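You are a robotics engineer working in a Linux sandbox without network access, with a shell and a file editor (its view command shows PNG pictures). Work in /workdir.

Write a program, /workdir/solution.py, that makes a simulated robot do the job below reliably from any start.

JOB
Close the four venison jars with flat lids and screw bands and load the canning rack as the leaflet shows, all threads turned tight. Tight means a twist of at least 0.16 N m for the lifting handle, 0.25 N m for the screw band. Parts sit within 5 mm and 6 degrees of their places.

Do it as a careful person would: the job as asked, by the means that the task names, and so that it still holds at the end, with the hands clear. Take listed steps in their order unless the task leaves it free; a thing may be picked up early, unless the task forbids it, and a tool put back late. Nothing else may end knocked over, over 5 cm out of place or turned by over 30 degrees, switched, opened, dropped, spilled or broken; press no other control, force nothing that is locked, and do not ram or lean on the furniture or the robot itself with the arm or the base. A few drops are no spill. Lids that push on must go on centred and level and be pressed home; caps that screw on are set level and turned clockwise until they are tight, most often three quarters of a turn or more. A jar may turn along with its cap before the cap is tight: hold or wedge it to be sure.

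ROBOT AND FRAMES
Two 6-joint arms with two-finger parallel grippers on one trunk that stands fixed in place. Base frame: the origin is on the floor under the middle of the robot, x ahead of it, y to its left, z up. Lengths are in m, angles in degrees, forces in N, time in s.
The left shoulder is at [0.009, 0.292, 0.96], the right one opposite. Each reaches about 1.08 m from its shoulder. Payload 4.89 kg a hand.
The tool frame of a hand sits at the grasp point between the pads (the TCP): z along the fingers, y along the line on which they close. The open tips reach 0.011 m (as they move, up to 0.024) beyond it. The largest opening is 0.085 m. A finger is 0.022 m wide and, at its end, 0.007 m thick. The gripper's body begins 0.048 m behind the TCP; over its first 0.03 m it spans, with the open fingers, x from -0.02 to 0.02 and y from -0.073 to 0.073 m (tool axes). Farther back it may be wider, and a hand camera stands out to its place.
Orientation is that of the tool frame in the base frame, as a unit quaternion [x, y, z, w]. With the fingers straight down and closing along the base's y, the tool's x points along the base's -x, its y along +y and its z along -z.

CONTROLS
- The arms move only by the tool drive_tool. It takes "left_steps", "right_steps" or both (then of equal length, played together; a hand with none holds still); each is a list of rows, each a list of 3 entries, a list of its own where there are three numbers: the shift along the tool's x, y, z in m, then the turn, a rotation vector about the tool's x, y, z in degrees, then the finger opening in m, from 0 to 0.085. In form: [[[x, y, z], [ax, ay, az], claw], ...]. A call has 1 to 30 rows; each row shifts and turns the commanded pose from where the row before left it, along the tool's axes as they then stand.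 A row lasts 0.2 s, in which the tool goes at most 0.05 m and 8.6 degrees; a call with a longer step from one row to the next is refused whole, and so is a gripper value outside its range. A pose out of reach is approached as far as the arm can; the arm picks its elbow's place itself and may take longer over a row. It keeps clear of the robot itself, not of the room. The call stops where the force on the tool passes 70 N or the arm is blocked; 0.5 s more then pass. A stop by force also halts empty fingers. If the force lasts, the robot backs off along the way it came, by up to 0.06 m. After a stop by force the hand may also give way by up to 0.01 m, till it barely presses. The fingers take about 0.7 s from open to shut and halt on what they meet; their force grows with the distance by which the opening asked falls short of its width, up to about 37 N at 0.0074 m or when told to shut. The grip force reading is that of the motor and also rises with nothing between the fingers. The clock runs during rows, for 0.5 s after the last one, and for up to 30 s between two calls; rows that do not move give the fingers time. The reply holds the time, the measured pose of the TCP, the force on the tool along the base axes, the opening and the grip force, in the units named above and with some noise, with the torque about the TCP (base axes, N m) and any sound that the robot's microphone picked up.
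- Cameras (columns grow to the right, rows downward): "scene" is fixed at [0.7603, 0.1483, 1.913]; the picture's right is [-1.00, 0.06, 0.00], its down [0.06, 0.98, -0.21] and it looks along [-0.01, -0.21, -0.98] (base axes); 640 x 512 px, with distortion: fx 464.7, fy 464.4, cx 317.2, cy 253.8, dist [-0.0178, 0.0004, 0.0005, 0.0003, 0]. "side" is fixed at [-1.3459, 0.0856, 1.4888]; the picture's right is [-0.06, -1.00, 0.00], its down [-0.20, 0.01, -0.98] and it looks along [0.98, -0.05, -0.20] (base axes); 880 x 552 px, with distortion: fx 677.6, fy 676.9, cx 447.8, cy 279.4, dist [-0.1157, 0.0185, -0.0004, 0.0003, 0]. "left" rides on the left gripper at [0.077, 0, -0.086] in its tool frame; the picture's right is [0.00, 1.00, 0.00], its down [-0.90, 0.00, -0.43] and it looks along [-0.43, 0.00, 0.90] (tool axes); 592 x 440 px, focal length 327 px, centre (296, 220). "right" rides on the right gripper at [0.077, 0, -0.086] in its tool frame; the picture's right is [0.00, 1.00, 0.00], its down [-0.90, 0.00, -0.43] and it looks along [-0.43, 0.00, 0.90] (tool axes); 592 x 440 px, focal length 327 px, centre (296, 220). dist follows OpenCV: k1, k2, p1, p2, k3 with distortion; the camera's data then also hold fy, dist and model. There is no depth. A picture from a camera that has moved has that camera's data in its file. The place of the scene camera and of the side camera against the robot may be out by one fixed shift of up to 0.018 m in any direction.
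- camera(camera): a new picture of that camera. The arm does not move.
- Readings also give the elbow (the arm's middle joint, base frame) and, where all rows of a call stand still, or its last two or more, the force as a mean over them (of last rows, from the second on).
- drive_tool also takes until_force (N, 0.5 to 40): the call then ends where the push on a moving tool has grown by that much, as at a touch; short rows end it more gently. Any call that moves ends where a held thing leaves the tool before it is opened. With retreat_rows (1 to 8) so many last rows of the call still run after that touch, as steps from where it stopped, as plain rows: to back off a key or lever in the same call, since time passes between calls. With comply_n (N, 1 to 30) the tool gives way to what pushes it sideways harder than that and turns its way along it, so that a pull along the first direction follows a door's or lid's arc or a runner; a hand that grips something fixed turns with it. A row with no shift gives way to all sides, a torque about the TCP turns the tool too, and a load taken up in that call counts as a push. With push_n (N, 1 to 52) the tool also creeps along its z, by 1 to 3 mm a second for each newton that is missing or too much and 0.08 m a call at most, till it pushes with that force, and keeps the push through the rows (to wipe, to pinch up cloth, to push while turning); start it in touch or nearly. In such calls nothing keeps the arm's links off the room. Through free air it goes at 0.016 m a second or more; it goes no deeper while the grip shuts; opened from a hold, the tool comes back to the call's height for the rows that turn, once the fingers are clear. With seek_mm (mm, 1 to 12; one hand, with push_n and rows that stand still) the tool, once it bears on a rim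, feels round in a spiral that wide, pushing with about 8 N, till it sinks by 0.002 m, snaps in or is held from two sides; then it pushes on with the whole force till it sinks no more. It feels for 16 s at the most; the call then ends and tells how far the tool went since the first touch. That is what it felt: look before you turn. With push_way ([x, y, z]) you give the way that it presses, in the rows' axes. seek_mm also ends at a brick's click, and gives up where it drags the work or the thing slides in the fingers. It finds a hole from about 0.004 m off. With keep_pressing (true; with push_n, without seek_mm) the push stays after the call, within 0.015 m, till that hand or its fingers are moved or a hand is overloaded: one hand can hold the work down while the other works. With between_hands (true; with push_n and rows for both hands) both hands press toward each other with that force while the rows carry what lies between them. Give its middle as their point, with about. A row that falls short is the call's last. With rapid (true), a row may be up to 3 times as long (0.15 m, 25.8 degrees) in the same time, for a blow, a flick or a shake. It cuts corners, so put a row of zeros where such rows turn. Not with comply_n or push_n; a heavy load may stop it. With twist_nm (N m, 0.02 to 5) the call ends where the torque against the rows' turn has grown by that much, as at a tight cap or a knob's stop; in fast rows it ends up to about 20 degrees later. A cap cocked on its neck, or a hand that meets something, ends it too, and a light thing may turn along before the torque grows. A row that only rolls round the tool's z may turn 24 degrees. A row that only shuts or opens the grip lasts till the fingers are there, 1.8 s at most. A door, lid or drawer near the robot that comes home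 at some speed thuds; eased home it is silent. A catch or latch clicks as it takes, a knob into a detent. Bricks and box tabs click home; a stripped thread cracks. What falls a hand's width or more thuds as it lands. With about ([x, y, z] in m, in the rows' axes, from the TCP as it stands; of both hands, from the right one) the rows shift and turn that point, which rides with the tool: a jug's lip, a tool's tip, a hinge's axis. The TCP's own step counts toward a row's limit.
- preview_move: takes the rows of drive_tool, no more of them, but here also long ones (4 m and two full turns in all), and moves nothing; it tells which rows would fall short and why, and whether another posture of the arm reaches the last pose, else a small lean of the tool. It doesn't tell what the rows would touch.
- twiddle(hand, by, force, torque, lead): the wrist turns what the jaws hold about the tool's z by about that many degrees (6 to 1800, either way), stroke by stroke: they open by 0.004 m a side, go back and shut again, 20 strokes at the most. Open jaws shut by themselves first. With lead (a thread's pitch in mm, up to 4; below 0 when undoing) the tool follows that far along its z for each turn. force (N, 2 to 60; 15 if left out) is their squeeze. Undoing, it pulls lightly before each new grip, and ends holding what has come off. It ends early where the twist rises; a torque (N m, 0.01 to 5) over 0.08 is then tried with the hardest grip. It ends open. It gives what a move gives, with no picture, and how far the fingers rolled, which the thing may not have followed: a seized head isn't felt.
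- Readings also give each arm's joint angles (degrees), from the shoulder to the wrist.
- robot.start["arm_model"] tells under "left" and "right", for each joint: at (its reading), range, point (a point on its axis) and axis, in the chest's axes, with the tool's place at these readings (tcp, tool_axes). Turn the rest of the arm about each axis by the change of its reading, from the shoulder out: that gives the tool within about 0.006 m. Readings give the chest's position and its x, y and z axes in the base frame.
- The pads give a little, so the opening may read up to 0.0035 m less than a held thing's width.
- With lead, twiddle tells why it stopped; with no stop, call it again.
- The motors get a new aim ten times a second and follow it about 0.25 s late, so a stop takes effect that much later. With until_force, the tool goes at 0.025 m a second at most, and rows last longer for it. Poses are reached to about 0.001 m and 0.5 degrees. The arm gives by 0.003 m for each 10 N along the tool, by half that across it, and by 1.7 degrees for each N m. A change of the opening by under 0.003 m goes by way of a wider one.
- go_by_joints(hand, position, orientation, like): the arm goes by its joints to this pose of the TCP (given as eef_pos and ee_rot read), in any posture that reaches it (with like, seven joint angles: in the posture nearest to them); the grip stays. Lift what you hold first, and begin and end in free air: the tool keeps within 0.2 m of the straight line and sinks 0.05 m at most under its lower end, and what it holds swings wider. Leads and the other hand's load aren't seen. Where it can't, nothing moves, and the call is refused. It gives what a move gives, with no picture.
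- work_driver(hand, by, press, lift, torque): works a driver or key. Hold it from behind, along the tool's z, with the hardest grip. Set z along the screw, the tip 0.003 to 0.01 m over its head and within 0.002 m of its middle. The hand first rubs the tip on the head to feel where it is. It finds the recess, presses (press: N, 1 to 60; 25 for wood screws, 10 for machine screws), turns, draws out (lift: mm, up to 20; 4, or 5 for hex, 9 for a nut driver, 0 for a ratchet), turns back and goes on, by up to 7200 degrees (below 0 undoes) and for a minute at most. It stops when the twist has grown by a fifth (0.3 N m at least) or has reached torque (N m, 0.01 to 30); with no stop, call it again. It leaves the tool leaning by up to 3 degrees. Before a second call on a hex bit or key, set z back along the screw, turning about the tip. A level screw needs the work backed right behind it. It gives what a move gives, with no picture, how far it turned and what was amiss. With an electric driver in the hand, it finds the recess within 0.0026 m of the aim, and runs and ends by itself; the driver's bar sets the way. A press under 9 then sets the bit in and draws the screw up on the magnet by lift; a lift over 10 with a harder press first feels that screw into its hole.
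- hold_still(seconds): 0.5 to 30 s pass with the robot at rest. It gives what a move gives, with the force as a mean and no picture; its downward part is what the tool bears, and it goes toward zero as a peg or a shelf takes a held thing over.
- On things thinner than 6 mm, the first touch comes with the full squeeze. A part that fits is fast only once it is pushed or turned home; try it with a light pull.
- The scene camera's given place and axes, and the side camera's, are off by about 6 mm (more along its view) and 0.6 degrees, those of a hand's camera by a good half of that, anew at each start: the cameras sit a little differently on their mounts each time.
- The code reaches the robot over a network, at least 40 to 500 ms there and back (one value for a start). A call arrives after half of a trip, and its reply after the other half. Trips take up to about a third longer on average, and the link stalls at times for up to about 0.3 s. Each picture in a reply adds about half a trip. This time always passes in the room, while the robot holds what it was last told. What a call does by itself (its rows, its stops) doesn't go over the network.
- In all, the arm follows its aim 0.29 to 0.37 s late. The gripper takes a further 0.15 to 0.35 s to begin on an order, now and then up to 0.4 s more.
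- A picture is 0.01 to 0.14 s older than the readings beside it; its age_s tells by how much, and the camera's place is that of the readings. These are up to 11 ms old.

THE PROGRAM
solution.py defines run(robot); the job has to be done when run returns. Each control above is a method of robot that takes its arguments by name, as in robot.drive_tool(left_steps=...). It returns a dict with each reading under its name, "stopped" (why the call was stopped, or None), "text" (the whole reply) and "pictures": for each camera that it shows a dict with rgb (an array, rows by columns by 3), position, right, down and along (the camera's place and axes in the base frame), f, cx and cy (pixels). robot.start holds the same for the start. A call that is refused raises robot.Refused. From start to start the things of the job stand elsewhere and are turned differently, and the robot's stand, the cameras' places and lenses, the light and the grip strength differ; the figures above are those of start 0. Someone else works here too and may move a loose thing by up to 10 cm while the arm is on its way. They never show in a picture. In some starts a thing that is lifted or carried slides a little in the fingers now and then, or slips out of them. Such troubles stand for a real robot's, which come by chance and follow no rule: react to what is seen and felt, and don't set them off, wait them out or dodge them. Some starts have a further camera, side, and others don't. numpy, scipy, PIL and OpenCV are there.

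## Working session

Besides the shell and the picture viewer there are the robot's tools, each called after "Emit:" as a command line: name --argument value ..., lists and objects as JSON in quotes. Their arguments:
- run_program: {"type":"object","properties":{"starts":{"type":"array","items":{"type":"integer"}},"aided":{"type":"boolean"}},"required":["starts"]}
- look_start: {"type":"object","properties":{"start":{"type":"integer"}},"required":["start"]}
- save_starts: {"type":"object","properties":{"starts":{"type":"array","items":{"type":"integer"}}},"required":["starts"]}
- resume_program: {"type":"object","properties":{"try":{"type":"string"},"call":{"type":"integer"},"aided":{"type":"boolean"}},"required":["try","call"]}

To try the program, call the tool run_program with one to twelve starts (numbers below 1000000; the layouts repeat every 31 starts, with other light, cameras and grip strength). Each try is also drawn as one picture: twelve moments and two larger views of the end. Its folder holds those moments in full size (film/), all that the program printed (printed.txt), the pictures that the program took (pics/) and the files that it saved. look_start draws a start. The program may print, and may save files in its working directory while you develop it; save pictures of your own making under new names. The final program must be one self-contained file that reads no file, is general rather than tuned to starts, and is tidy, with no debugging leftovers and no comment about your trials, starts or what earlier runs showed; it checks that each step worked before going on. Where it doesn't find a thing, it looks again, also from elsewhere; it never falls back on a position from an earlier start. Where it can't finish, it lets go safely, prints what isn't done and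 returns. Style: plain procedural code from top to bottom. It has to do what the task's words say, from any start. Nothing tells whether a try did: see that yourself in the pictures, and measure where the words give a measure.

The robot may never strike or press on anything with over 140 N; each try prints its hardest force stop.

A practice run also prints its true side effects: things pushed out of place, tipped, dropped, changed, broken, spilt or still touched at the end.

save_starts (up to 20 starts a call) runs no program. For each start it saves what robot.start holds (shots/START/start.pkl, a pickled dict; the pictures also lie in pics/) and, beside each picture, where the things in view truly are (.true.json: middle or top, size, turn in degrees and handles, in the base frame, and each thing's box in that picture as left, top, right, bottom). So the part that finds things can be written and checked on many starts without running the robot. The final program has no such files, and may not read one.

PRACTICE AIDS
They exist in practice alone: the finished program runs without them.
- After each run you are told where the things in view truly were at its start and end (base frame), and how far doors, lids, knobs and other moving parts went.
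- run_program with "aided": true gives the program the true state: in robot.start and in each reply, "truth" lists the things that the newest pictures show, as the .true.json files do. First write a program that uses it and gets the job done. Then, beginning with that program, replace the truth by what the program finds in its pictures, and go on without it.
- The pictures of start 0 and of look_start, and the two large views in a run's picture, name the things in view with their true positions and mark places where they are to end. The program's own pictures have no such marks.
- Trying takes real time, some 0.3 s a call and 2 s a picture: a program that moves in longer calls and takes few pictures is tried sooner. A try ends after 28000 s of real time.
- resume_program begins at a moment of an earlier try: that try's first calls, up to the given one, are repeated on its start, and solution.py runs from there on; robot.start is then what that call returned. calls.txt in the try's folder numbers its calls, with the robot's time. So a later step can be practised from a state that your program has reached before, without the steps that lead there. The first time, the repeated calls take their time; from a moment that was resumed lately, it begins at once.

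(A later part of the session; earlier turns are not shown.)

View /workdir/dev/a.png

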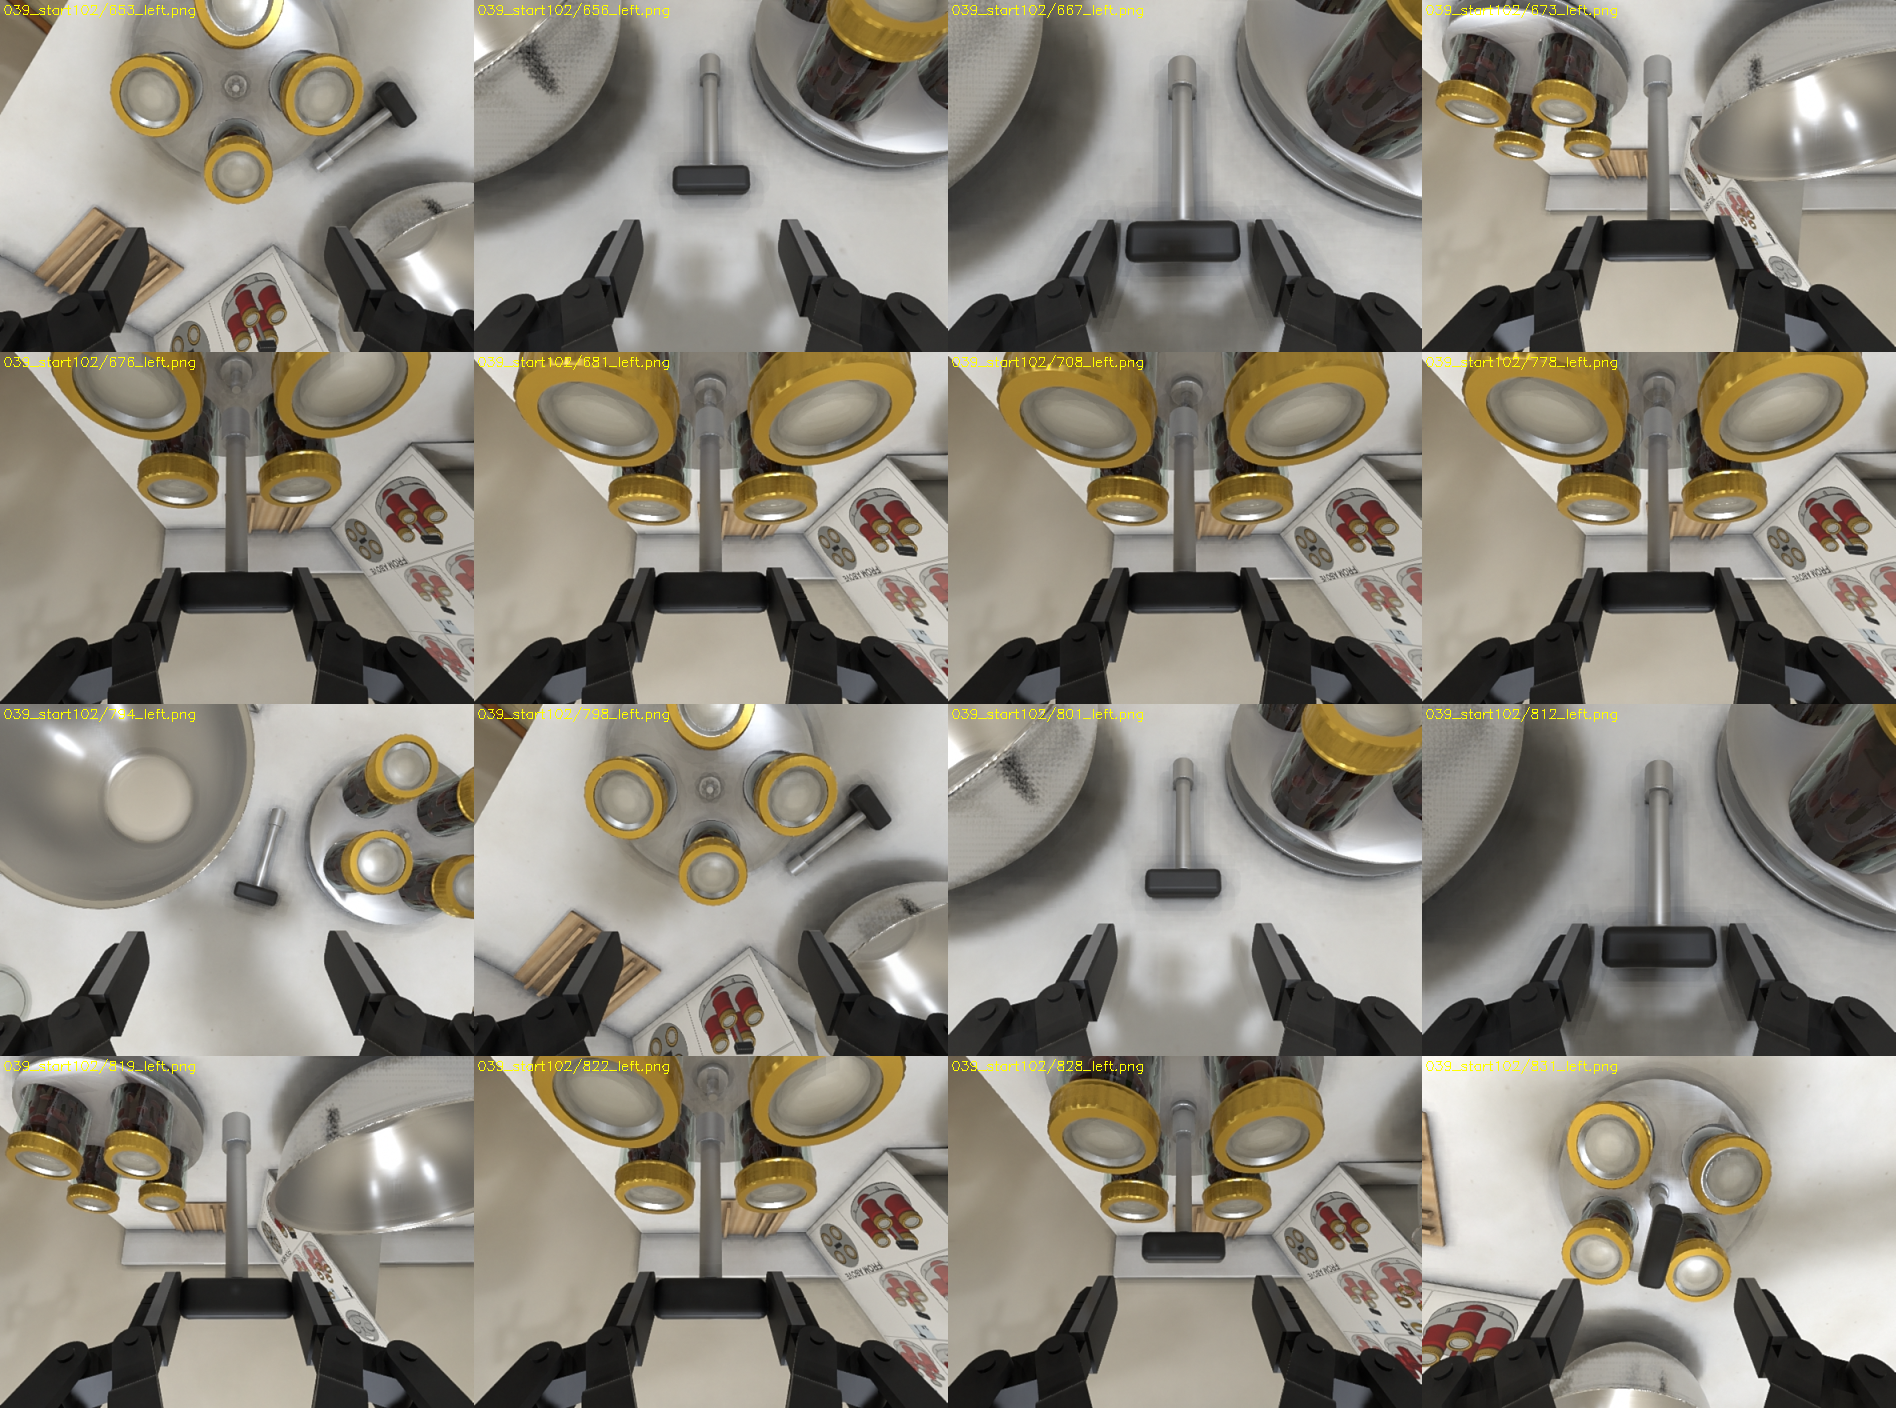

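```bash
cd /workdir; cmp solution.py dev/final_039.py && echo same; wc -l solution.py; ls runs | tail -5; cat dev/build.sh
```

```text
same
1247 solution.py
039_start107
039_start108
039_start109
039_start110
039_start111
cd /workdir/dev/f; cat 1_head.py 2_vision.py 3_find.py 4_work.py > ../core.py
if [ "$1" = final ]; then cp ../core.py /workdir/solution.py; else cat ../core.py 9_dev.py $1 > /workdir/solution.py; fi
python -m py_compile /workdir/solution.py; wc -l ../core.py
```

```bash
cd /workdir; sed -n 1,420p solution.py
```

```text
"""Loads the canning rack: four jars, a flat lid and a screw band on each, then the lifting handle.

Things are found by fitting their outlines to the edges in the cameras' pictures. The left hand
moves the jars and the handle, the right hand the lids and the bands. Lengths are in m, angles in
degrees; a height counts from the counter.
"""
import cv2
import numpy as np
from scipy.spatial.transform import Rotation

SIDES = ("left", "right")
UP = np.array([0.0, 0.0, 1.0])
OPEN, SHUT = 0.085, 0.0
ARM = 0.817  # upper arm and forearm together
WRIST = 0.242  # from the TCP back to where the last two joints' axes meet

# A hand's camera in the tool frame: its place, and its right, down and along as columns.
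EYE = np.array([0.077, 0.0, -0.086])
LENS = np.array([[0, 1, 0], [-0.9026, 0, -0.4305], [-0.4305, 0, 0.9026]]).T
LENS_TILT = 25.5

# Each thing as a solid round its own z: places along z from its origin, and the radius at each.
SOLID = {"jar": ((-0.046, 0.046), (0.030, 0.030)),
         "lid": ((-0.0025, 0.0025), (0.027, 0.027)),
         "upturned lid": ((-0.0025, 0.0025), (0.027, 0.027)),
         "band": ((-0.008, 0.008), (0.031, 0.031)),
         "handle": ((-0.060, 0.039, 0.040, 0.060), (0.009, 0.009, 0.028, 0.028)),
         "rack": ((-0.030, 0.0, 0.001, 0.019), (0.104, 0.104, 0.010, 0.010)),
         "bowl": ((-0.125, -0.100, -0.070, 0.0), (0.060, 0.095, 0.112, 0.130))}
WORKTOP = 0.914
WORKTOP_TINT = (1.04, 1.0, 0.915)
PLATE = 0.030

# The height of a thing's middle once it is set in its place.
SEAT = {"jar": 0.052, "lid": 0.0975, "band": 0.0995, "handle": 0.099}
BAND_HOME = 0.094

# How well edges and colour must agree to confirm a thing that is expected, and to accept one found anywhere.
CONFIRM = {"jar": (0.29, 0.3), "lid": (0.5, 0.45), "upturned lid": (0.4, 0.45), "band": (0.35, 0.45),
           "handle": (0.48, 0.45), "rack": (0.35, 0.45)}
ACCEPT = {"jar": (0.42, 0.68), "lid": (0.53, 0.6), "upturned lid": (0.47, 0.8), "band": (0.5, 0.55),
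          "handle": (0.53, 0.6), "bowl": (0.38, 0.6)}

bot = {}


class Trouble(Exception):
    """A step did not work out."""


# ---------------------------------------------------------------- geometry

def unit(v):
    return np.asarray(v, float) / max(np.linalg.norm(v), 1e-9)


def heading(angle):
    return np.array([np.cos(np.radians(angle)), np.sin(np.radians(angle)), 0.0])


def azimuth(v):
    return np.degrees(np.arctan2(v[1], v[0]))


def wrap(angle, period=360.0):
    return (angle + period / 2) % period - period / 2


def turned(vector):
    return Rotation.from_rotvec(vector, degrees=True).as_matrix()


def swing(a, b):
    """The shortest turn from direction a to direction b, as a rotation vector."""
    return unit(np.cross(a, b)) * np.degrees(np.arccos(np.clip(a @ b, -1, 1)))


def apart(a, b):
    return np.linalg.norm((a - b)[:2])


def above(p, height):
    return np.array([p[0], p[1], bot["counter"] + height])


def attitude(yaw, lean=0.0, toward=0.0):
    """A hand with its camera on the side opposite to yaw and its fingers leaning from straight down."""
    return turned(lean * heading(toward - 90)) @ turned(yaw * UP) @ np.diag([-1.0, 1.0, -1.0])


def lying(yaw):
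    """The axes of a thing that lies with its foot toward yaw."""
    return np.array([heading(yaw - 90), UP, -heading(yaw)]).T


def tip_reach(claw):
    return np.interp(claw, [0.018, 0.044, 0.054, 0.062, 0.072, 0.085], [0.0241, 0.0218, 0.0202, 0.0183, 0.0156, 0.0108])


def hand_boxes(claw):
    """The corners of boxes round the fingers and their links, then the body and camera, in the tool frame."""
    gap, tip = claw / 2, tip_reach(claw)
    boxes = [((-0.011, 0.011), (gap, gap + 0.007), (tip - 0.040, tip)),
             ((-0.011, 0.011), (gap, gap + 0.014), (tip - 0.050, tip - 0.007)),
             ((-0.020, 0.020), (gap - 0.005, gap + 0.034), (-0.070, tip - 0.041)),
             ((-0.020, 0.020), (0.0, 0.073), (-0.100, -0.048)),
             ((-0.036, 0.036), (0.0, 0.036), (-0.240, -0.090)),
             ((-0.055, 0.099), (0.0, 0.017), (-0.116, -0.084))]
    return np.array([[[x, sign * y, z] for x in xs for y in ys for z in zs]
                     for xs, ys, zs in boxes for sign in (1, -1)])


# ---------------------------------------------------------------- moving

def pose(side):
    now = bot["now"]
    return np.array(now[side + "_eef_pos"]), Rotation.from_quat(now[side + "_ee_rot"]).as_matrix()


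def width(side):
    return bot["now"][side + "_grip_width"]


def twist(side):
    return bot["now"][side + "_moment"][2]


def arm_heading(side, p):
    """The yaw at which a hand that points down at p has its last joint in the middle of its range."""
    v = p - bot["shoulder"][side]
    offset = np.degrees(np.arcsin(min(0.133 / np.hypot(v[0], v[1]), 1)))
    return azimuth(v) + (offset if side == "left" else -offset)


def lean_and_yaw(side, p, R):
    """An orientation as a lean (two numbers) and a yaw that lies within the last joint's range."""
    lean, middle = swing(-UP, R[:, 2]), arm_heading(side, p - WRIST * R[:, 2])
    return np.r_[lean[:2], middle + wrap(azimuth(-(turned(-lean) @ R)[:, 0]) - middle)]


def forearm_end(side, p, R):
    wrist = p - WRIST * R[:, 2]
    across = heading(arm_heading(side, wrist) - 90)
    return wrist - 0.1 * unit(np.cross(across, R[:, 2])) + (0.127 if side == "right" else -0.127) * across


def slack(side, p, R):
    """By how much the arm is short of being straight."""
    return ARM - np.linalg.norm(forearm_end(side, p, R) - bot["shoulder"][side])


def wall_gap(side, p, R):
    """How far the forearm's end stays short of the last lids and bands, behind which the wall begins."""
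    way, limit = bot["wall"]
    return limit - forearm_end(side, p, R) @ way


def reachable(side, p, R):
    """Whether a hand can take this pose, and draw back from it."""
    wrist = p - WRIST * R[:, 2]
    yaw = lean_and_yaw(side, p, R)[2] - arm_heading(side, wrist)
    in_range = min(slack(side, p, R), slack(side, p - 0.06 * R[:, 2], R)) > 0.005 and abs(yaw) < 166
    return in_range and apart(wrist, bot["shoulder"][side]) > 0.3 and wrist[0] > 0.24 and wall_gap(side, p, R) > 0.025


def within_reach(side, p, R):
    """The point p, drawn toward the shoulder as far as the arm needs to get there."""
    while slack(side, p, R) < 0.003:
        p = p - 0.002 * heading(arm_heading(side, p - WRIST * R[:, 2]))
    return p


def row(side, shift=(0, 0, 0), turn=(0, 0, 0)):
    return [np.round(shift, 7).tolist(), np.round(turn, 5).tolist(), float(bot["claw"][side])]


def drive(side, rows, **options):
    """Plays rows; gives the reason if they were stopped."""
    bot["busy"] = side
    for first in range(0, len(rows), 30):
        try:
            bot["now"] = bot["robot"].drive_tool(**{side + "_steps": rows[first:first + 30]}, **options)
        except bot["robot"].Refused as refusal:
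            raise Trouble(f"a move was refused ({refusal})") from None
        if bot["held"][side] and width(side) < 0.006:
            kind, bot["held"][side] = bot["held"][side]["kind"], None
            bot["last seen"] = pose(side)[0]
            raise Trouble(f"the {kind} slipped out of the fingers")
        if bot["now"]["stopped"]:
            break
    return bot["now"]["stopped"]


def move(side, p, R=None, step=0.03, **options):
    """A straight move through free air."""
    for _ in range(3):
        here, axes = pose(side)
        start, end = lean_and_yaw(side, here, axes), lean_and_yaw(side, p, axes if R is None else R)
        turn = np.linalg.norm((end - start)[:2]) + abs(end[2] - start[2])
        count = int(max(np.linalg.norm(p - here) / step, turn / 8.4)) + 1
        rows = []
        for between in [*np.linspace(np.r_[here, start], np.r_[p, end], count + 1)[1:], np.r_[p, end]]:
            then = turned([between[3], between[4], 0]) @ attitude(between[5])
            shift = within_reach(side, between[:3], then) - here
            shift = unit(shift) * min(np.linalg.norm(shift), 0.049)
            rows.append(row(side, shift @ axes, Rotation.from_matrix(axes.T @ then).as_rotvec(degrees=True)))
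            here, axes = here + shift, then
        stopped = drive(side, rows, **options)
        if not stopped:
            return
        if "left the tool" not in stopped:
            break
    raise Trouble(f"the {side} arm met something on its way")


def settle(side, p, R):
    """Moves to a pose and corrects what is left."""
    for _ in range(4):
        move(side, p, R)
        if np.linalg.norm(pose(side)[0] - p) < 0.0005:
            break
    if np.linalg.norm(pose(side)[0] - p) > 0.003:
        raise Trouble(f"the {side} arm falls short of its aim")


def safe_height(side):
    """The z at which a hand and its load pass over all that stands on the counter."""
    load = bot["held"][side]
    hangs = np.linalg.norm(load["at"]) + SOLID[load["kind"]][0][-1] + 0.005 if load else 0.0
    return bot["counter"] + 0.12 + max(hangs, 0.045)


def rise(side):
    here = pose(side)[0]
    if here[2] < safe_height(side) - 0.005:
        move(side, np.r_[here[:2], safe_height(side)])
    if pose(side)[0][2] < safe_height(side) - 0.015:
        raise Trouble(f"the {side} hand does not come up")


def home(side):
    return above((0.36, 0.42 if side == "left" else -0.34), 0.3)


def park(side):
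    if np.linalg.norm(pose(side)[0] - home(side)) > 0.02:
        rise(side)
        move(side, home(side), attitude(arm_heading(side, home(side))))


def travel(side, p, R):
    """Goes up, across and down, with the other arm out of the way."""
    park("right" if side == "left" else "left")
    rise(side)
    move(side, np.r_[p[:2], max(p[2], safe_height(side))], R)
    if p[2] < safe_height(side) - 0.002:
        move(side, p, R, step=0.005, until_force=12)


def grip(side, claw):
    bot["claw"][side] = claw
    drive(side, [row(side)])


def touch(side, shift, force=3.0, step=0.002):
    """Moves till the hand feels something; tells whether it did."""
    count = int(np.linalg.norm(shift) / step) + 1
    return bool(drive(side, [row(side, shift @ pose(side)[1] / count)] * count, until_force=force))


def roll(side, angle, step, **options):
    """Turns a hand about its fingers' direction; positive is clockwise, seen from behind."""
    count = int(np.ceil(abs(angle) / step))
    return drive(side, [row(side, turn=(0, 0, angle / count))] * count, **options)


# ---------------------------------------------------------------- pictures

def balanced(rgb, casts):
    """A picture without its camera's colour cast, judged by the counter in this picture and the earlier ones."""
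    pixels = rgb[rgb.max(2) < 250] + 1
    pixels = pixels[pixels.sum(1) >= np.percentile(pixels.sum(1), 60)]
    casts.append(np.median(pixels / pixels[:, 1:2], 0) / WORKTOP_TINT)
    return rgb / np.median(casts, 0).astype(np.float32)


def look(camera):
    """A new picture with its camera's geometry and a mask of what the fingers leave free."""
    picture = bot["robot"].camera(camera=camera)["pictures"][camera]
    rgb = np.asarray(picture["rgb"], np.float32)
    light = cv2.GaussianBlur(np.log(balanced(rgb, bot["casts"].setdefault(camera, [])) + 25), (0, 0), 0.6)
    view = {"light": light, "median": float(np.median(light)), "free": np.ones(light.shape[:2], np.float32),
            "glare": (rgb.max(2) > 235).astype(np.float32),
            "eye": np.array(picture["position"]),
            "axes": np.array([picture["right"], picture["down"], picture["along"]]).T,
            "f": np.array([picture["f"], picture.get("fy", picture["f"])]),
            "middle": np.array([picture["cx"], picture["cy"]]),
            "barrel": picture["dist"][0] if "dist" in picture else 0.0}
    if camera not in SIDES:
        return view
    p, R = pose(camera)[0], view["axes"] @ LENS.T
    view = remount({**view, "eye": p + R @ EYE}, bot["mount"][camera])
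    return masked(view, p + hand_boxes(width(camera))[:8] @ R.T)


def peer(side, target, distance, R=None):
    """Looks at a point with a hand's camera, from above unless the hand's attitude is given."""
    if R is None:
        away = apart(target, bot["shoulder"][side])
        toward = arm_heading(side, target) + (-30 if away > 0.47 else 180)
        R = attitude(toward + 180, LENS_TILT + np.interp(away, [0.83, 0.93], [0, 15]), toward)
    travel(side, target - R @ (distance * LENS[:, 2] + EYE + [0.025, 0, 0]), R)
    return look(side)


def masked(view, bodies):
    """The view without what these convex bodies (sets of points) hide."""
    hidden = np.zeros(view["free"].shape, np.uint8)
    for body in bodies:
        body = body[(body - view["eye"]) @ view["axes"][:, 2] > 0.01]
        if len(body):
            cv2.fillConvexPoly(hidden, cv2.convexHull(project(view, body).astype(np.int32)), 1)
    return {**view, "free": view["free"] * (1 - cv2.dilate(hidden, np.ones((7, 7), np.uint8)))}


def remount(view, mount):
    return {**view, "eye": view["eye"] + view["axes"] @ mount[:3], "axes": view["axes"] @ turned(mount[3:])}


def project(view, points):
    local = (points - view["eye"]) @ view["axes"]
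    flat = local[..., :2] / np.maximum(local[..., 2:], 1e-3)
    bulge = 1 + view["barrel"] * np.minimum((flat ** 2).sum(-1, keepdims=True), 2)
    return view["middle"] + view["f"] * flat * bulge


def sample(image, pixels):
    pixels = np.clip(pixels, -9, 9999).astype(np.float32)
    return cv2.remap(image, pixels[..., 0], pixels[..., 1], cv2.INTER_LINEAR)


def colour_match(kind, view, pixels):
    """How well these pixels have the colour of this kind of thing, from 0 to 1."""
    light = sample(view["light"], pixels)
    red, yellow = light[..., 0] - light[..., 1], light[..., 1] - light[..., 2]
    dark = view["median"] - light.mean(-1)
    grey = np.minimum((0.19 - red) / 0.06, (0.30 - yellow) / 0.08)
    match = {"jar": np.minimum((red - 0.09) / 0.12, (0.24 - yellow) / 0.08),
             "upturned lid": np.minimum((red - 0.2) / 0.1, (0.8 * red - yellow) / 0.1),
             "band": np.maximum((yellow - 0.35) / 0.2, 0.4 * sample(view["glare"], pixels)),
             "handle": np.minimum(grey, (dark - 0.25) / 0.2)}.get(kind, grey)
    return np.clip(match, 0, 1)


# ---------------------------------------------------------------- models of the things

def thing(kind, at, axes=np.eye(3)):
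    """A thing's pose: its middle, and its axes with z pointing to its top."""
    return {"kind": kind, "at": np.array(at, float), "axes": axes}


def ring(radius, z, count=48):
    """A circle as short strokes, each a pair of points."""
    angle = (np.arange(count)[:, None] + [-0.05, 0.05]) * 2 * np.pi / count
    return np.stack([radius * np.cos(angle), radius * np.sin(angle), z + 0 * angle], -1)


def tube(radius, low, high, eye, count=48, faces=True):
    """The edges of a cylinder round z that show from the eye; without faces, only its contour."""
    away = max(np.hypot(eye[0], eye[1]), 1e-6)
    strokes = []
    for z, face_shows in ((low, eye[2] < low), (high, eye[2] > high)):
        edge = ring(radius, z, count)
        near = edge[:, 0, :2] @ eye[:2] > radius ** 2
        strokes.append(edge[(near | face_shows) if faces else (near != face_shows)])
    if away > 1.2 * radius:
        steps = int((high - low) / 0.003 * away / np.linalg.norm(eye)) + 1
        z = low + (high - low) * (np.arange(steps)[:, None, None] + [[0.45], [0.55]]) / steps
        spread = np.degrees(np.arccos(radius / away))
        strokes += [radius * heading(azimuth(eye) + turn) + z * UP for turn in (spread, -spread)]
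    return np.concatenate(strokes)


def block(half, rounding, eye):
    """The contour of a box with rounded edges, as seen from the eye."""
    core, strokes = np.array(half) - rounding, []
    for along, first, second in (np.roll(np.eye(3), k, 0) for k in range(3)):
        for a, b in ((first, second), (first, -second), (-first, second), (-first, -second)):
            corner = core * (a + b)
            if ((eye - corner) @ a) * ((eye - corner) @ b) < 0:
                out = unit(np.cross(along, eye - corner))
                steps = np.arange(-core @ along + 0.001, core @ along, 0.002)[:, None, None] + [[-1e-4], [1e-4]]
                strokes.append(corner + rounding * out * np.sign(out @ (a + b)) + steps * along)
    return np.concatenate(strokes)


def outline(kind, eye):
    """The edges that a thing shows to the eye, both in the thing's own frame."""
    if kind == "rack":
        strokes = [ring(0.104, 0, 96), ring(0.0104, 0.006, 32), ring(0.0028, 0.019, 20)]
        for hole, stage in zip(bot["holes"], bot["stage"]):
            band = hole + (BAND_HOME - PLATE) * UP
            if stage == 0:
                strokes.append(ring(0.032, 0) + hole)
            elif stage > 2:
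                strokes.append(outline("band", eye - band) + band)
    elif kind == "jar":
        strokes = [tube(0.0235, -0.0385, 0.0205, eye), tube(0.030, -0.043, 0.024, eye, faces=False),
                   ring(0.023, 0.046), ring(0.0257, 0.046)]
    elif kind == "lid":
        strokes = [ring(0.0271, 0.002), ring(0.022, 0.0025), ring(0.0189, -0.0005)]
    elif kind == "upturned lid":
        strokes = [ring(0.0263, 0), ring(0.0227, 0), ring(0.0188, 0.0033)]
    elif kind == "band":
        strokes = [ring(0.0226, 0.0065), ring(0.0293, 0.0075), tube(0.031, -0.008, 0.005, eye, faces=False)]
    elif kind == "handle":
        strokes = [tube(0.0089, -0.060, -0.040, eye, 24), tube(0.006, -0.036, 0.038, eye, 0),
                   block((0.0276, 0.0087, 0.0096), 0.004, eye - 0.05 * UP) + 0.05 * UP]
    else:
        strokes = [ring(0.128, 0, 120)]
```

```bash
cd /workdir; sed -n 420,830p solution.py
```

```text
        strokes = [ring(0.128, 0, 120)]
    return np.concatenate(strokes)


def patches(kind):
    """Points of a thing, in its own frame, at which its colour shows."""
    if kind == "jar":
        return np.concatenate([ring(r, z, 12)[:, 0] for r, z in ((0.008, 0.02), (0.017, 0.02), (0.012, -0.005))])
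    if kind == "handle":
        return np.array([[x, 0, z] for x in np.linspace(-0.023, 0.023, 9) for z in (0.046, 0.054)])
    return ring(*{"band": (0.026, 0.007), "rack": (0.022, 0), "bowl": (0.11, 0)}.get(kind, (0.0245, 0)))[:, 0]


def body(part):
    """Points on a thing's surface, in the base frame."""
    return part["at"] + np.concatenate([ring(r, z, 16)[:, 0] for z, r in zip(*SOLID[part["kind"]])]) @ part["axes"].T


def room(points, parts):
    """How near the points come to any of these things."""
    gaps = [1.0]
    for part in parts:
        (x, y, z), (levels, radii) = ((points - part["at"]) @ part["axes"]).T, SOLID[part["kind"]]
        gaps.append(np.max([np.hypot(x, y) - np.interp(z, levels, radii), z - levels[-1], levels[0] - z], 0).min())
    return min(gaps)


# ---------------------------------------------------------------- finding and measuring

def find_edges(view, strokes, reach):
    """For each stroke (in pixels): the likeliest edge across it, its normal, its weight, and whether it shows."""
    middle, along = strokes.mean(1), strokes[:, 1] - strokes[:, 0]
    along = along / np.maximum(np.linalg.norm(along, axis=1, keepdims=True), 1e-9)
    normal = along[:, ::-1] * [1, -1]
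    offset = np.arange(-2.5 * reach - 2, 2.5 * reach + 2.1, 0.5)
    pixels = middle[:, None] + offset[:, None] * normal[:, None]
    light = sum(sample(view["light"], pixels + k * along[:, None]) for k in (-2, -1, 0, 1, 2)) / 5
    free = sample(view["free"], pixels) > 0.99
    step = np.linalg.norm(light[:, 2:] - light[:, :-2], axis=2) * (free[:, 2:] & free[:, :-2])
    before, here, after = step[:, :-2], step[:, 1:-1], step[:, 2:]
    peak = (here >= before) & (here > after) & (before > 0) & (after > 0)
    place = peak * (offset[2:-2] + 0.25 * (after - before) / np.maximum(2 * here - before - after, 1e-6))
    strength = here ** 2 / (here ** 2 + (0.5 * step.max(1, keepdims=True)) ** 2 + 0.025 ** 2)
    weight = peak * strength * np.exp(-0.5 * (place / reach) ** 2)
    best = np.arange(len(weight)), weight.argmax(1)
    shows = sample(view["free"], middle[:, None])[:, 0] > 0.99
    return middle + place[best][:, None] * normal, normal, weight[best] * shows, shows


def fit(guess, views, leeway, frame=np.eye(3), reaches=(5, 4, 3, 2, 1.5, 1, 1)):
    """Moves a thing till its outline lies on the edges in the views.

    leeway: how far it may shift and turn along the frame's axes; six more let the camera's mount change too.
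    The result also holds how well the edges and the colour agree.
    """
    def moved(u):
        x = np.r_[u * leeway, np.zeros(6)]
        return {**guess, "at": guess["at"] + frame @ x[:3], "axes": turned(frame @ x[3:6]) @ guess["axes"],
                "mount": x[6:12]}

    def drawn(u, shapes):
        part = moved(u)
        return [project(remount(view, part["mount"]), part["at"] + shape @ part["axes"].T)
                for view, shape in zip(views, shapes)]

    u = np.zeros(len(leeway))
    for reach in reaches:
        part = moved(u)
        shapes = [outline(part["kind"], (view["eye"] - part["at"]) @ part["axes"]) for view in views]
        edges = [find_edges(view, strokes, reach) for view, strokes in zip(views, drawn(u, shapes))]
        at, normal, weight, shows = map(np.concatenate, zip(*edges))
        misses = np.array([((np.concatenate(drawn(u + step, shapes)).mean(1) - at) * normal).sum(1)
                           for step in np.vstack([0 * u, 0.01 * np.eye(len(u))])])
        slope, change = (misses[1:] - misses[0]) / 0.01, 0 * u
        for _ in range(5):
            trusted = slope * weight / (1 + ((misses[0] + change @ slope) / (0.5 * reach)) ** 2)
            change = -np.linalg.solve(trusted @ slope.T + 2 * np.eye(len(u)), trusted @ misses[0] + 2 * u)
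        u = u + change
    spots = list(zip(views, drawn(u, [patches(guess["kind"])[None]] * len(views))))
    colour = np.concatenate([colour_match(guess["kind"], view, pixels) for view, pixels in spots], 1)
    free = np.concatenate([sample(view["free"], pixels) for view, pixels in spots], 1)
    return {**moved(u), "edges": weight.sum() / max(shows.sum(), 0.5 * len(shows)),
            "colour": (colour * free).sum() / max(free.sum(), 0.5 * free.size)}


def measure(guess, views, leeway, frame=np.eye(3)):
    """Like fit, but begun from several poses round the guess, since neighbouring edges look alike."""
    best = fit(guess, views, leeway, frame)
    for around in (guess, best):
        for step in np.diag(leeway)[np.array(leeway) > 0]:
            for x in (0.4 * step, -0.4 * step):
                start = thing(guess["kind"], around["at"] + frame @ x[:3], turned(frame @ x[3:]) @ around["axes"])
                best = max(best, fit(start, views, leeway, frame, (3, 2, 1.5, 1, 1)), key=lambda part: part["edges"])
    return best


def seek(view, kind, attitudes, centre, half, count=1, grain=0.002):
    """Slides a thing's plan over a square round centre; gives its likeliest poses there."""
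    plane = np.median((patches(kind) @ attitudes[0].T)[:, 2])
    plans = [outline(kind, 9 * axes[2]) @ axes.T for axes in attitudes]
    plans = [plan[np.abs(plan[:, 0, 2] - plane) < 0.022] for plan in plans]
    size = int(max(np.abs(plan[..., :2]).max() for plan in plans) / grain) + 2
    steps = grain * np.arange(-int(half / grain) - size, int(half / grain) + size + 1)
    grid = centre + np.stack(np.meshgrid(steps, steps, [0.0], indexing="ij"), -1)[:, :, 0]
    pixels = project(view, grid + plane * UP)
    free = cv2.erode((sample(view["free"], pixels) > 0.99).astype(np.float32), np.ones((5, 5)))
    blur = max(0.6 * grain * view["f"][0] / np.linalg.norm(centre - view["eye"]), 0.3)
    light = sample(cv2.GaussianBlur(view["light"], (0, 0), blur), pixels)
    gx, gy = cv2.Sobel(light, -1, 0, 1) / 8, cv2.Sobel(light, -1, 1, 0) / 8
    scale = free / ((gx ** 2 + gy ** 2).sum(2) + 0.015 ** 2)
    cosines, sines = (cv2.GaussianBlur(f.sum(2) * scale, (0, 0), 0.7) for f in (gx ** 2 - gy ** 2, 2 * gx * gy))
    colour = colour_match(kind, view, pixels).astype(np.float32) * free

    def gather(field, points, values=1.0):
        stencil = np.zeros((2 * size + 1,) * 2, np.float32)
        np.add.at(stencil, tuple(np.round(points[:, :2] / grain).astype(int).T + size), values)
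        return cv2.matchTemplate(field, stencil, cv2.TM_CCORR) / len(points)

    scores = []
    for axes, plan in zip(attitudes, plans):
        points, angle = plan.mean(1), 2 * np.radians(azimuth((plan[:, 1] - plan[:, 0]).T))
        edges = -gather(cosines, points, np.cos(angle)) - gather(sines, points, np.sin(angle))
        scores.append(edges / np.maximum(gather(free, points), 0.7) * gather(colour, patches(kind) @ axes.T))
    score, best, grid = np.max(scores, 0), np.argmax(scores, 0), grid[size:-size, size:-size]
    found = []
    while len(found) < count and score.max() > 0.1:
        cell = np.unravel_index(score.argmax(), score.shape)
        found.append({**thing(kind, grid[cell], attitudes[best[cell]]), "score": score[cell]})
        score[np.linalg.norm(grid - grid[cell], axis=2) < 0.04] = 0
    return found


def sure(part):
    edges, colour = CONFIRM[part["kind"]]
    return part["edges"] > edges and part["colour"] > colour


def clearest(parts):
    return max(parts, key=lambda part: part["edges"])


def upright(part):
    return part["axes"][2, 2] > 0.7


def reversed_thing(part):
    """The same thing end for end, with its coloured part left where it is."""
    pivot = {"jar": -0.009, "handle": 0.05}.get(part["kind"], 0.0)
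    return thing(part["kind"], part["at"] + 2 * pivot * part["axes"][:, 2], part["axes"] * [1, -1, -1])


def sunk(jar):
    """How far a jar would reach into the counter."""
    axis = jar["axes"][:, 2]
    return max(bot["counter"] + 0.046 * abs(axis[2]) + 0.030 * np.hypot(*axis[:2]) - 0.006 - jar["at"][2], 0)


def merit(part):
    return part["edges"] - (15 * sunk(part) if part["kind"] == "jar" else 0)


def meat_contrast(jar, views):
    """How much darker the views are just inside the contour of a jar's meat than just outside."""
    steps = []
    for view in views:
        contour = tube(0.0235, -0.0295, 0.0295, (view["eye"] - jar["at"]) @ jar["axes"], faces=False).mean(1)
        pixels = project(view, jar["at"] + (np.multiply.outer([0.85, 1.2], contour) - 0.009 * UP) @ jar["axes"].T)
        inside, outside = sample(view["light"], pixels).mean(-1)
        steps.append(np.mean(np.clip(outside - inside, -0.5, 0.5) * sample(view["free"], pixels).min(0)))
    return sum(steps) - 15 * sunk(jar)


def slanted_jar(jar, views):
    """Starts for fitting a jar that rests at any slant: the pose near this one that best covers its dark meat."""
    best = meat_contrast(jar, views)
    for jolt in np.random.default_rng(0).normal(size=(1500, 6)) * np.geomspace(1.5, 0.2, 1500)[:, None]:
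        trial = thing("jar", jar["at"] + jolt[:3] * [0.005, 0.005, 0.01], turned(12 * jolt[3:]) @ jar["axes"])
        best, jar = max((best, jar), (meat_contrast(trial, views), trial), key=lambda pair: pair[0])
    return [thing("jar", jar["at"] + lift * UP, jar["axes"]) for lift in (-0.006, 0, 0.006)]


def scan(views, kind, spot, lenience):
    """All things of a kind round a spot whose outline fits both views."""
    rests = [] if kind == "handle" else [(-SOLID[kind][0][0], [np.eye(3)])]
    if kind in ("jar", "handle"):
        rests.append((SOLID[kind][1][0], [lying(yaw) for yaw in range(0, 360, 5 if kind == "handle" else 12)]))
    else:
        rests.append((0.1, [np.eye(3)]))
    edges, colour = ACCEPT[kind]
    guesses = [(view, guess) for height, attitudes in rests for view in views
               for guess in seek(view, kind, attitudes, above(spot, height), 0.26, 6)]
    leeway, found = [0.004, 0.004, 0.004] + ([10, 10, 0] if kind.endswith("lid") else [3, 3, 3]), []
    for view, guess in guesses:
        if any(apart(guess["at"], part["at"]) < 0.01 and part["edges"] > 0.5 for part in found):
            continue
        ray = guess["at"] - view["eye"]
        starts = [thing(kind, guess["at"] + lift * ray / ray[2], guess["axes"]) for lift in (0, 0.016, PLATE)]
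        if kind == "jar" and not upright(guess):
            if any(apart(starts[1]["at"], part["at"]) < 0.035 and merit(part) > 0.47 for part in found):
                continue
            starts += slanted_jar(starts[1], views)
            starts += [reversed_thing(start) for start in starts]
        part = max((fit(start, views, leeway) for start in starts), key=merit)
        if part["edges"] > 0.3 and part["colour"] > 0.4:
            ends = [part, reversed_thing(part)] if kind == "jar" and not upright(part) else [part]
            found.append(max([part] + [measure(end, views, leeway) for end in ends], key=merit))
    return [part for part in found if merit(part) > edges - lenience and part["colour"] > colour - 3 * lenience]


def levelled(part):
    """A thing that stands or lies nearly level, made exactly so and given a fixed roll."""
    axis = part["axes"][:, 2]
    if upright(part):
        tilt = swing(UP, axis)
        return {**part, "axes": turned(tilt) if np.linalg.norm(tilt) > 5 else np.eye(3)}
    flat = lying(azimuth(-axis))
    return {**part, "axes": turned(swing(flat[:, 2], axis)) @ flat if abs(axis[2]) > 0.08 else flat}


def same(a, b):
    return a["kind"] == b["kind"] and np.linalg.norm(a["at"] - b["at"]) < (0.12 if a["kind"] == "handle" else 0.035)


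def forget(part):
    bot["loose"] = [other for other in bot["loose"] if not same(other, part)]


def note(part):
    """Keeps a thing as a loose one, unless it is in its place or is a jar's bottom that looks like a lid."""
    forget(part)
    under_jar = any(other["kind"] == "jar" and apart(part["at"], other["at"]) < 0.02 for other in bot["loose"])
    if not under_jar and not any(same(part, other) for other in placed()):
        bot["loose"].append(levelled(part))


def survey(spot, lenience=0.0):
    """Looks down on a spot from two places and notes the loose things round it."""
    side = "left" if spot[1] > bot["rack"]["at"][1] else "right"
    shoulder = bot["shoulder"][side]
    out = azimuth(spot - shoulder)
    spot = above(shoulder + min(apart(spot, shoulder), 0.93) * heading(out), 0)
    views = [peer(side, spot + shift * heading(out + 90), 0.35) for shift in (0.04, -0.04)]
    bot["loose"] = [part for part in bot["loose"] if apart(part["at"], spot) > 0.1 or part["kind"] == "bowl"]
    for kind in ACCEPT:
        for part in sorted(scan(views, kind, spot, lenience), key=merit):
            note(part)


def spots_round_rack(distance, first):
    return [bot["rack"]["at"] + distance * heading(angle) for angle in range(first, first + 360, 60)]


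def find(kind):
    """The loose thing of this kind that is nearest to where one was last; looks round for one if need be."""
    last = bot["last seen"]
    spots = spots_round_rack(0.1, 0)[::2] + spots_round_rack(0.25, 0) + [bot["rack"]["at"] + 0.36 * heading(80)]
    spots.sort(key=lambda spot: apart(spot, bot["picked"].get(kind, last)))
    for spot, lenience in [(None, 0)] + [(spot, lenience) for lenience in (0, 0.04) for spot in spots]:
        if spot is not None:
            survey(spot, lenience)
        parts = [part for part in bot["loose"] if part["kind"].endswith(kind)]
        if parts:
            return min(parts, key=lambda part: apart(part["at"], last))
    bot["patience"] -= 5
    raise Trouble(f"no loose {kind} is to be seen")


def spot_again(view, part, half=0.02):
    """Measures a thing anew that should be at about this pose; None if it is not there."""
    kind = part["kind"]
    if kind == "rack":
        yaws = range(-44, 45, 4) if 0 in bot["stage"] else [0, -3, 3] if max(bot["stage"]) > 2 else [0]
    else:
        yaws = range(-8, 9, 4) if kind == "handle" or not upright(part) else [0]
    leeway = [0.004, 0.004, 0.001, 0, 0, 3 if len(yaws) > 1 else 0]
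    guesses = seek(view, kind, [turned(yaw * UP) @ part["axes"] for yaw in yaws], part["at"], half)
    seen = clearest(measure(guess, [view], leeway) for guess in [part] + guesses)
    return seen if sure(seen) else None


def look_for(side, part, half):
    """Like spot_again, from straight above and then from aslant."""
    for shift in ((0, 0, 0), (-0.05, 0.04, 0.02), (0.05, -0.04, 0.02)):
        seen = spot_again(peer(side, part["at"] + shift, 0.2), part, half)
        if seen:
            return seen
    raise Trouble(f"a {part['kind']} is not to be seen in its place")


# ---------------------------------------------------------------- the rack

def seat(kind, hole):
    """A thing as it sits in its place over one of the rack's holes."""
    rack = bot["rack"]
    return thing(kind, above(rack["at"] + rack["axes"] @ bot["holes"][hole], SEAT[kind]))


def placed():
    return [seat(kind, hole) for hole in range(4) for kind in ("jar", "lid", "band")[:bot["stage"][hole]]]


def obstacles(but=None):
    return [part for part in bot["loose"] + placed() + [bot["rack"]] if not (but and same(part, but))]


def rack_yaw():
    return azimuth(bot["rack"]["axes"][:, 0])


def calibrate(side):
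    """Looks at the rack from all round, which gives both its pose and how this hand's camera sits."""
    centre, views = bot["rack"]["at"], []
    ahead, way = arm_heading(side, centre), 1 if side == "right" else -1
    for yaw, lean, toward, distance in ((0, 20, 0, 0.31), (-60, 0, 0, 0.25), (-130, 0, 0, 0.33),
                                        (40, 0, 0, 0.36), (90, 0, 0, 0.25), (150, 20, -30, 0.27)):
        views.append(peer(side, centre, distance, attitude(ahead + way * yaw, lean, ahead + way * toward)))
    rack = spot_again(views[-1], bot["rack"], 0.11) or bot["rack"]
    rack = fit(rack, views, [0.01, 0.01, 0.01, 0, 0, 5] + [0.005] * 3 + [0.5] * 3, reaches=(6, 5, 4, 3, 2, 1.5, 1, 1))
    if rack["edges"] < 0.5:
        return False
    bot.update(rack=rack, counter=rack["at"][2] - PLATE)
    bot["mount"][side] = bot["mount"][side] + rack["mount"]
    return True


def find_rack():
    """Takes hints from the scene camera, or else sweeps the space ahead, till a hand's camera confirms the rack."""
    attitudes, scene = [turned(yaw * UP) for yaw in range(-45, 45, 4)], look("scene")
    hints = seek(scene, "rack", attitudes, above((0.6, 0), PLATE), 0.35, 5, 0.003)
    hints.sort(key=lambda hint: -fit(hint, [scene], [0.01, 0.01, 0.01, 0, 0, 4], reaches=(2, 1.5, 1, 1))["edges"])
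    sweep = [above((x, y), PLATE) for x in (0.65, 0.5) for y in (0.05, -0.15, 0.25)]
    for spot in [hint["at"] for hint in hints if hint["at"][0] < 0.8][:3] + sweep:
        view = peer("right", spot, 0.33)
        for guess in seek(view, "rack", attitudes, spot, 0.16, 3):
            bot["rack"] = measure(guess, [view], [0.004, 0.004, 0.01, 0, 0, 3])
            if sure(bot["rack"]) and all(calibrate(side) or calibrate(side) for side in ("right", "left")):
                return
    raise Trouble("the rack is not to be seen")


def check_rack(side):
    """Measures the rack anew from above, past its jars and the hand's load."""
    for yaw in (0, 90, -90):
        yaw += rack_yaw() - 90 * round((rack_yaw() - arm_heading(side, bot["rack"]["at"]) - 20) / 90)
        travel(side, above(bot["rack"]["at"] + 0.05 * heading(yaw), 0.22), attitude(yaw))
        view = look(side)
        bare = masked(view, [body(part) for part in placed() + load(side)])
        rack = spot_again(view if min(bot["stage"]) > 2 else bare, bot["rack"], 0.11)
        if rack:
            bot["rack"] = measure(rack, [bare], [0.004, 0.004, 0.001, 0, 0, 0])
            return
    raise Trouble("the rack is not to be seen")


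# ---------------------------------------------------------------- picking up and setting down

def grasps(side, part):
    """Ways to take a thing: (cost, TCP, attitude, opening, width when held), in the thing's own frame.

    The left hand takes a lid only to turn it over, and so from far aslant.
    """
    kind, axes = part["kind"], part["axes"]
    if kind.endswith(("lid", "band")):
        size = 2 * SOLID[kind][1][0]
        edge, low = {"lid": (-0.008, -0.005), "upturned lid": (-0.011, -0.0055), "band": (-0.008, -0.003)}[kind]
        ways = [(lean, turn) for lean in LENS_TILT + np.array([-14, -7, 0, 8, 16.5]) for turn in range(-204, 156, 12)]
        for lean, turn in ways if side == "right" else [(63, turn) for turn in range(-105, -64, 10)]:
            toward = arm_heading(side, part["at"]) + turn
            R = attitude(toward + 180, lean, toward)
            cost = 4e-5 * (abs(turn + 27) + max(lean - LENS_TILT, 3 * (LENS_TILT - lean)))
            cost += 0.04 * abs(axes[2] @ R[:, 1])
            yield cost, low * UP - R @ [edge, 0, tip_reach(size)], R, size + 0.014, size
    elif upright(part):
        for turn in range(-120, 121, 10):
            yield 2e-5 * abs(turn), 0.022 * UP, attitude(arm_heading(side, part["at"]) + turn), OPEN, 0.060
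    else:
        level = lying(0).T
        if kind == "jar":
            yield 0, np.array([0, 0.001, 0.016]), level @ attitude(180, 45, 0), 0.078, 0.060
        else:
            yield 0, np.array([0, 0.015, 0.057]), level @ attitude(180, 45, 0), 0.068, 0.056
        for along in (-0.008,) if kind == "jar" else (0.015, -0.005, -0.025):
            for yaw, lean, tilt in np.ndindex(2, 5, 3):
                R = level @ turned([15 * (tilt - 1), 0, 0]) @ attitude(180 * yaw, 20 * (lean - 2), 0)
                cost = 0.011 + 3e-5 * (20 * abs(lean - 2) + 15 * abs(tilt - 1)) + 0.05 * abs(along - 0.015)
                if kind == "jar":
                    yield cost, along * UP + 0.003 * -R[:, 2], R, 0.074, 0.060
                else:
                    yield cost, along * UP - 0.0195 * R[:, 2], R, 0.026, 0.012


def best_grasp(side, part):
    """The grasp with most room on the way in, and its worth; what has failed here before counts for less."""
    others, best = obstacles(but=part), (-1.0, None)
    margins = [0.015 if other["kind"] in ("jar", "handle", "bowl") else 0.006 for other in others]
    failed = [R for other, R in bot["tried"] if same(other, part)]
    for grasp in grasps(side, part):
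        cost, p, R, claw, _ = grasp
        p, R = part["at"] + part["axes"] @ p, part["axes"] @ R
        cost += 0.1 * max(0.07 - wall_gap(side, p, R), 0) + 0.1 * max(0.04 - slack(side, p, R), 0)
        cost += sum(0.004 * np.exp(-4 * Rotation.from_matrix(R.T @ other).magnitude() ** 2) for other in failed)
        cost += sum(0.01 * (R[:, 1] @ other[:, 1]) ** 4 for other in failed if upright(part))
        if -cost > best[0] and reachable(side, p, R):
            corners = hand_boxes(claw)
            hand = ((corners[:, :, None] + corners[:, None]) / 2).reshape(-1, 3) @ R.T
            way = np.concatenate([hand + within_reach(side, p - back * R[:, 2] + lift * UP, R) for back, lift in
                                  ((0, 0), (0.02, 0), (0.04, 0), (0.06, 0), (0.06, 0.025), (0.06, 0.05))])
            space = min([room(way, [other]) - margin for other, margin in zip(others, margins)] + [0])
            if way[:, 2].min() > bot["counter"] - 0.003:
                best = max(best, (space - cost, grasp), key=lambda pair: pair[0])
    return best
```

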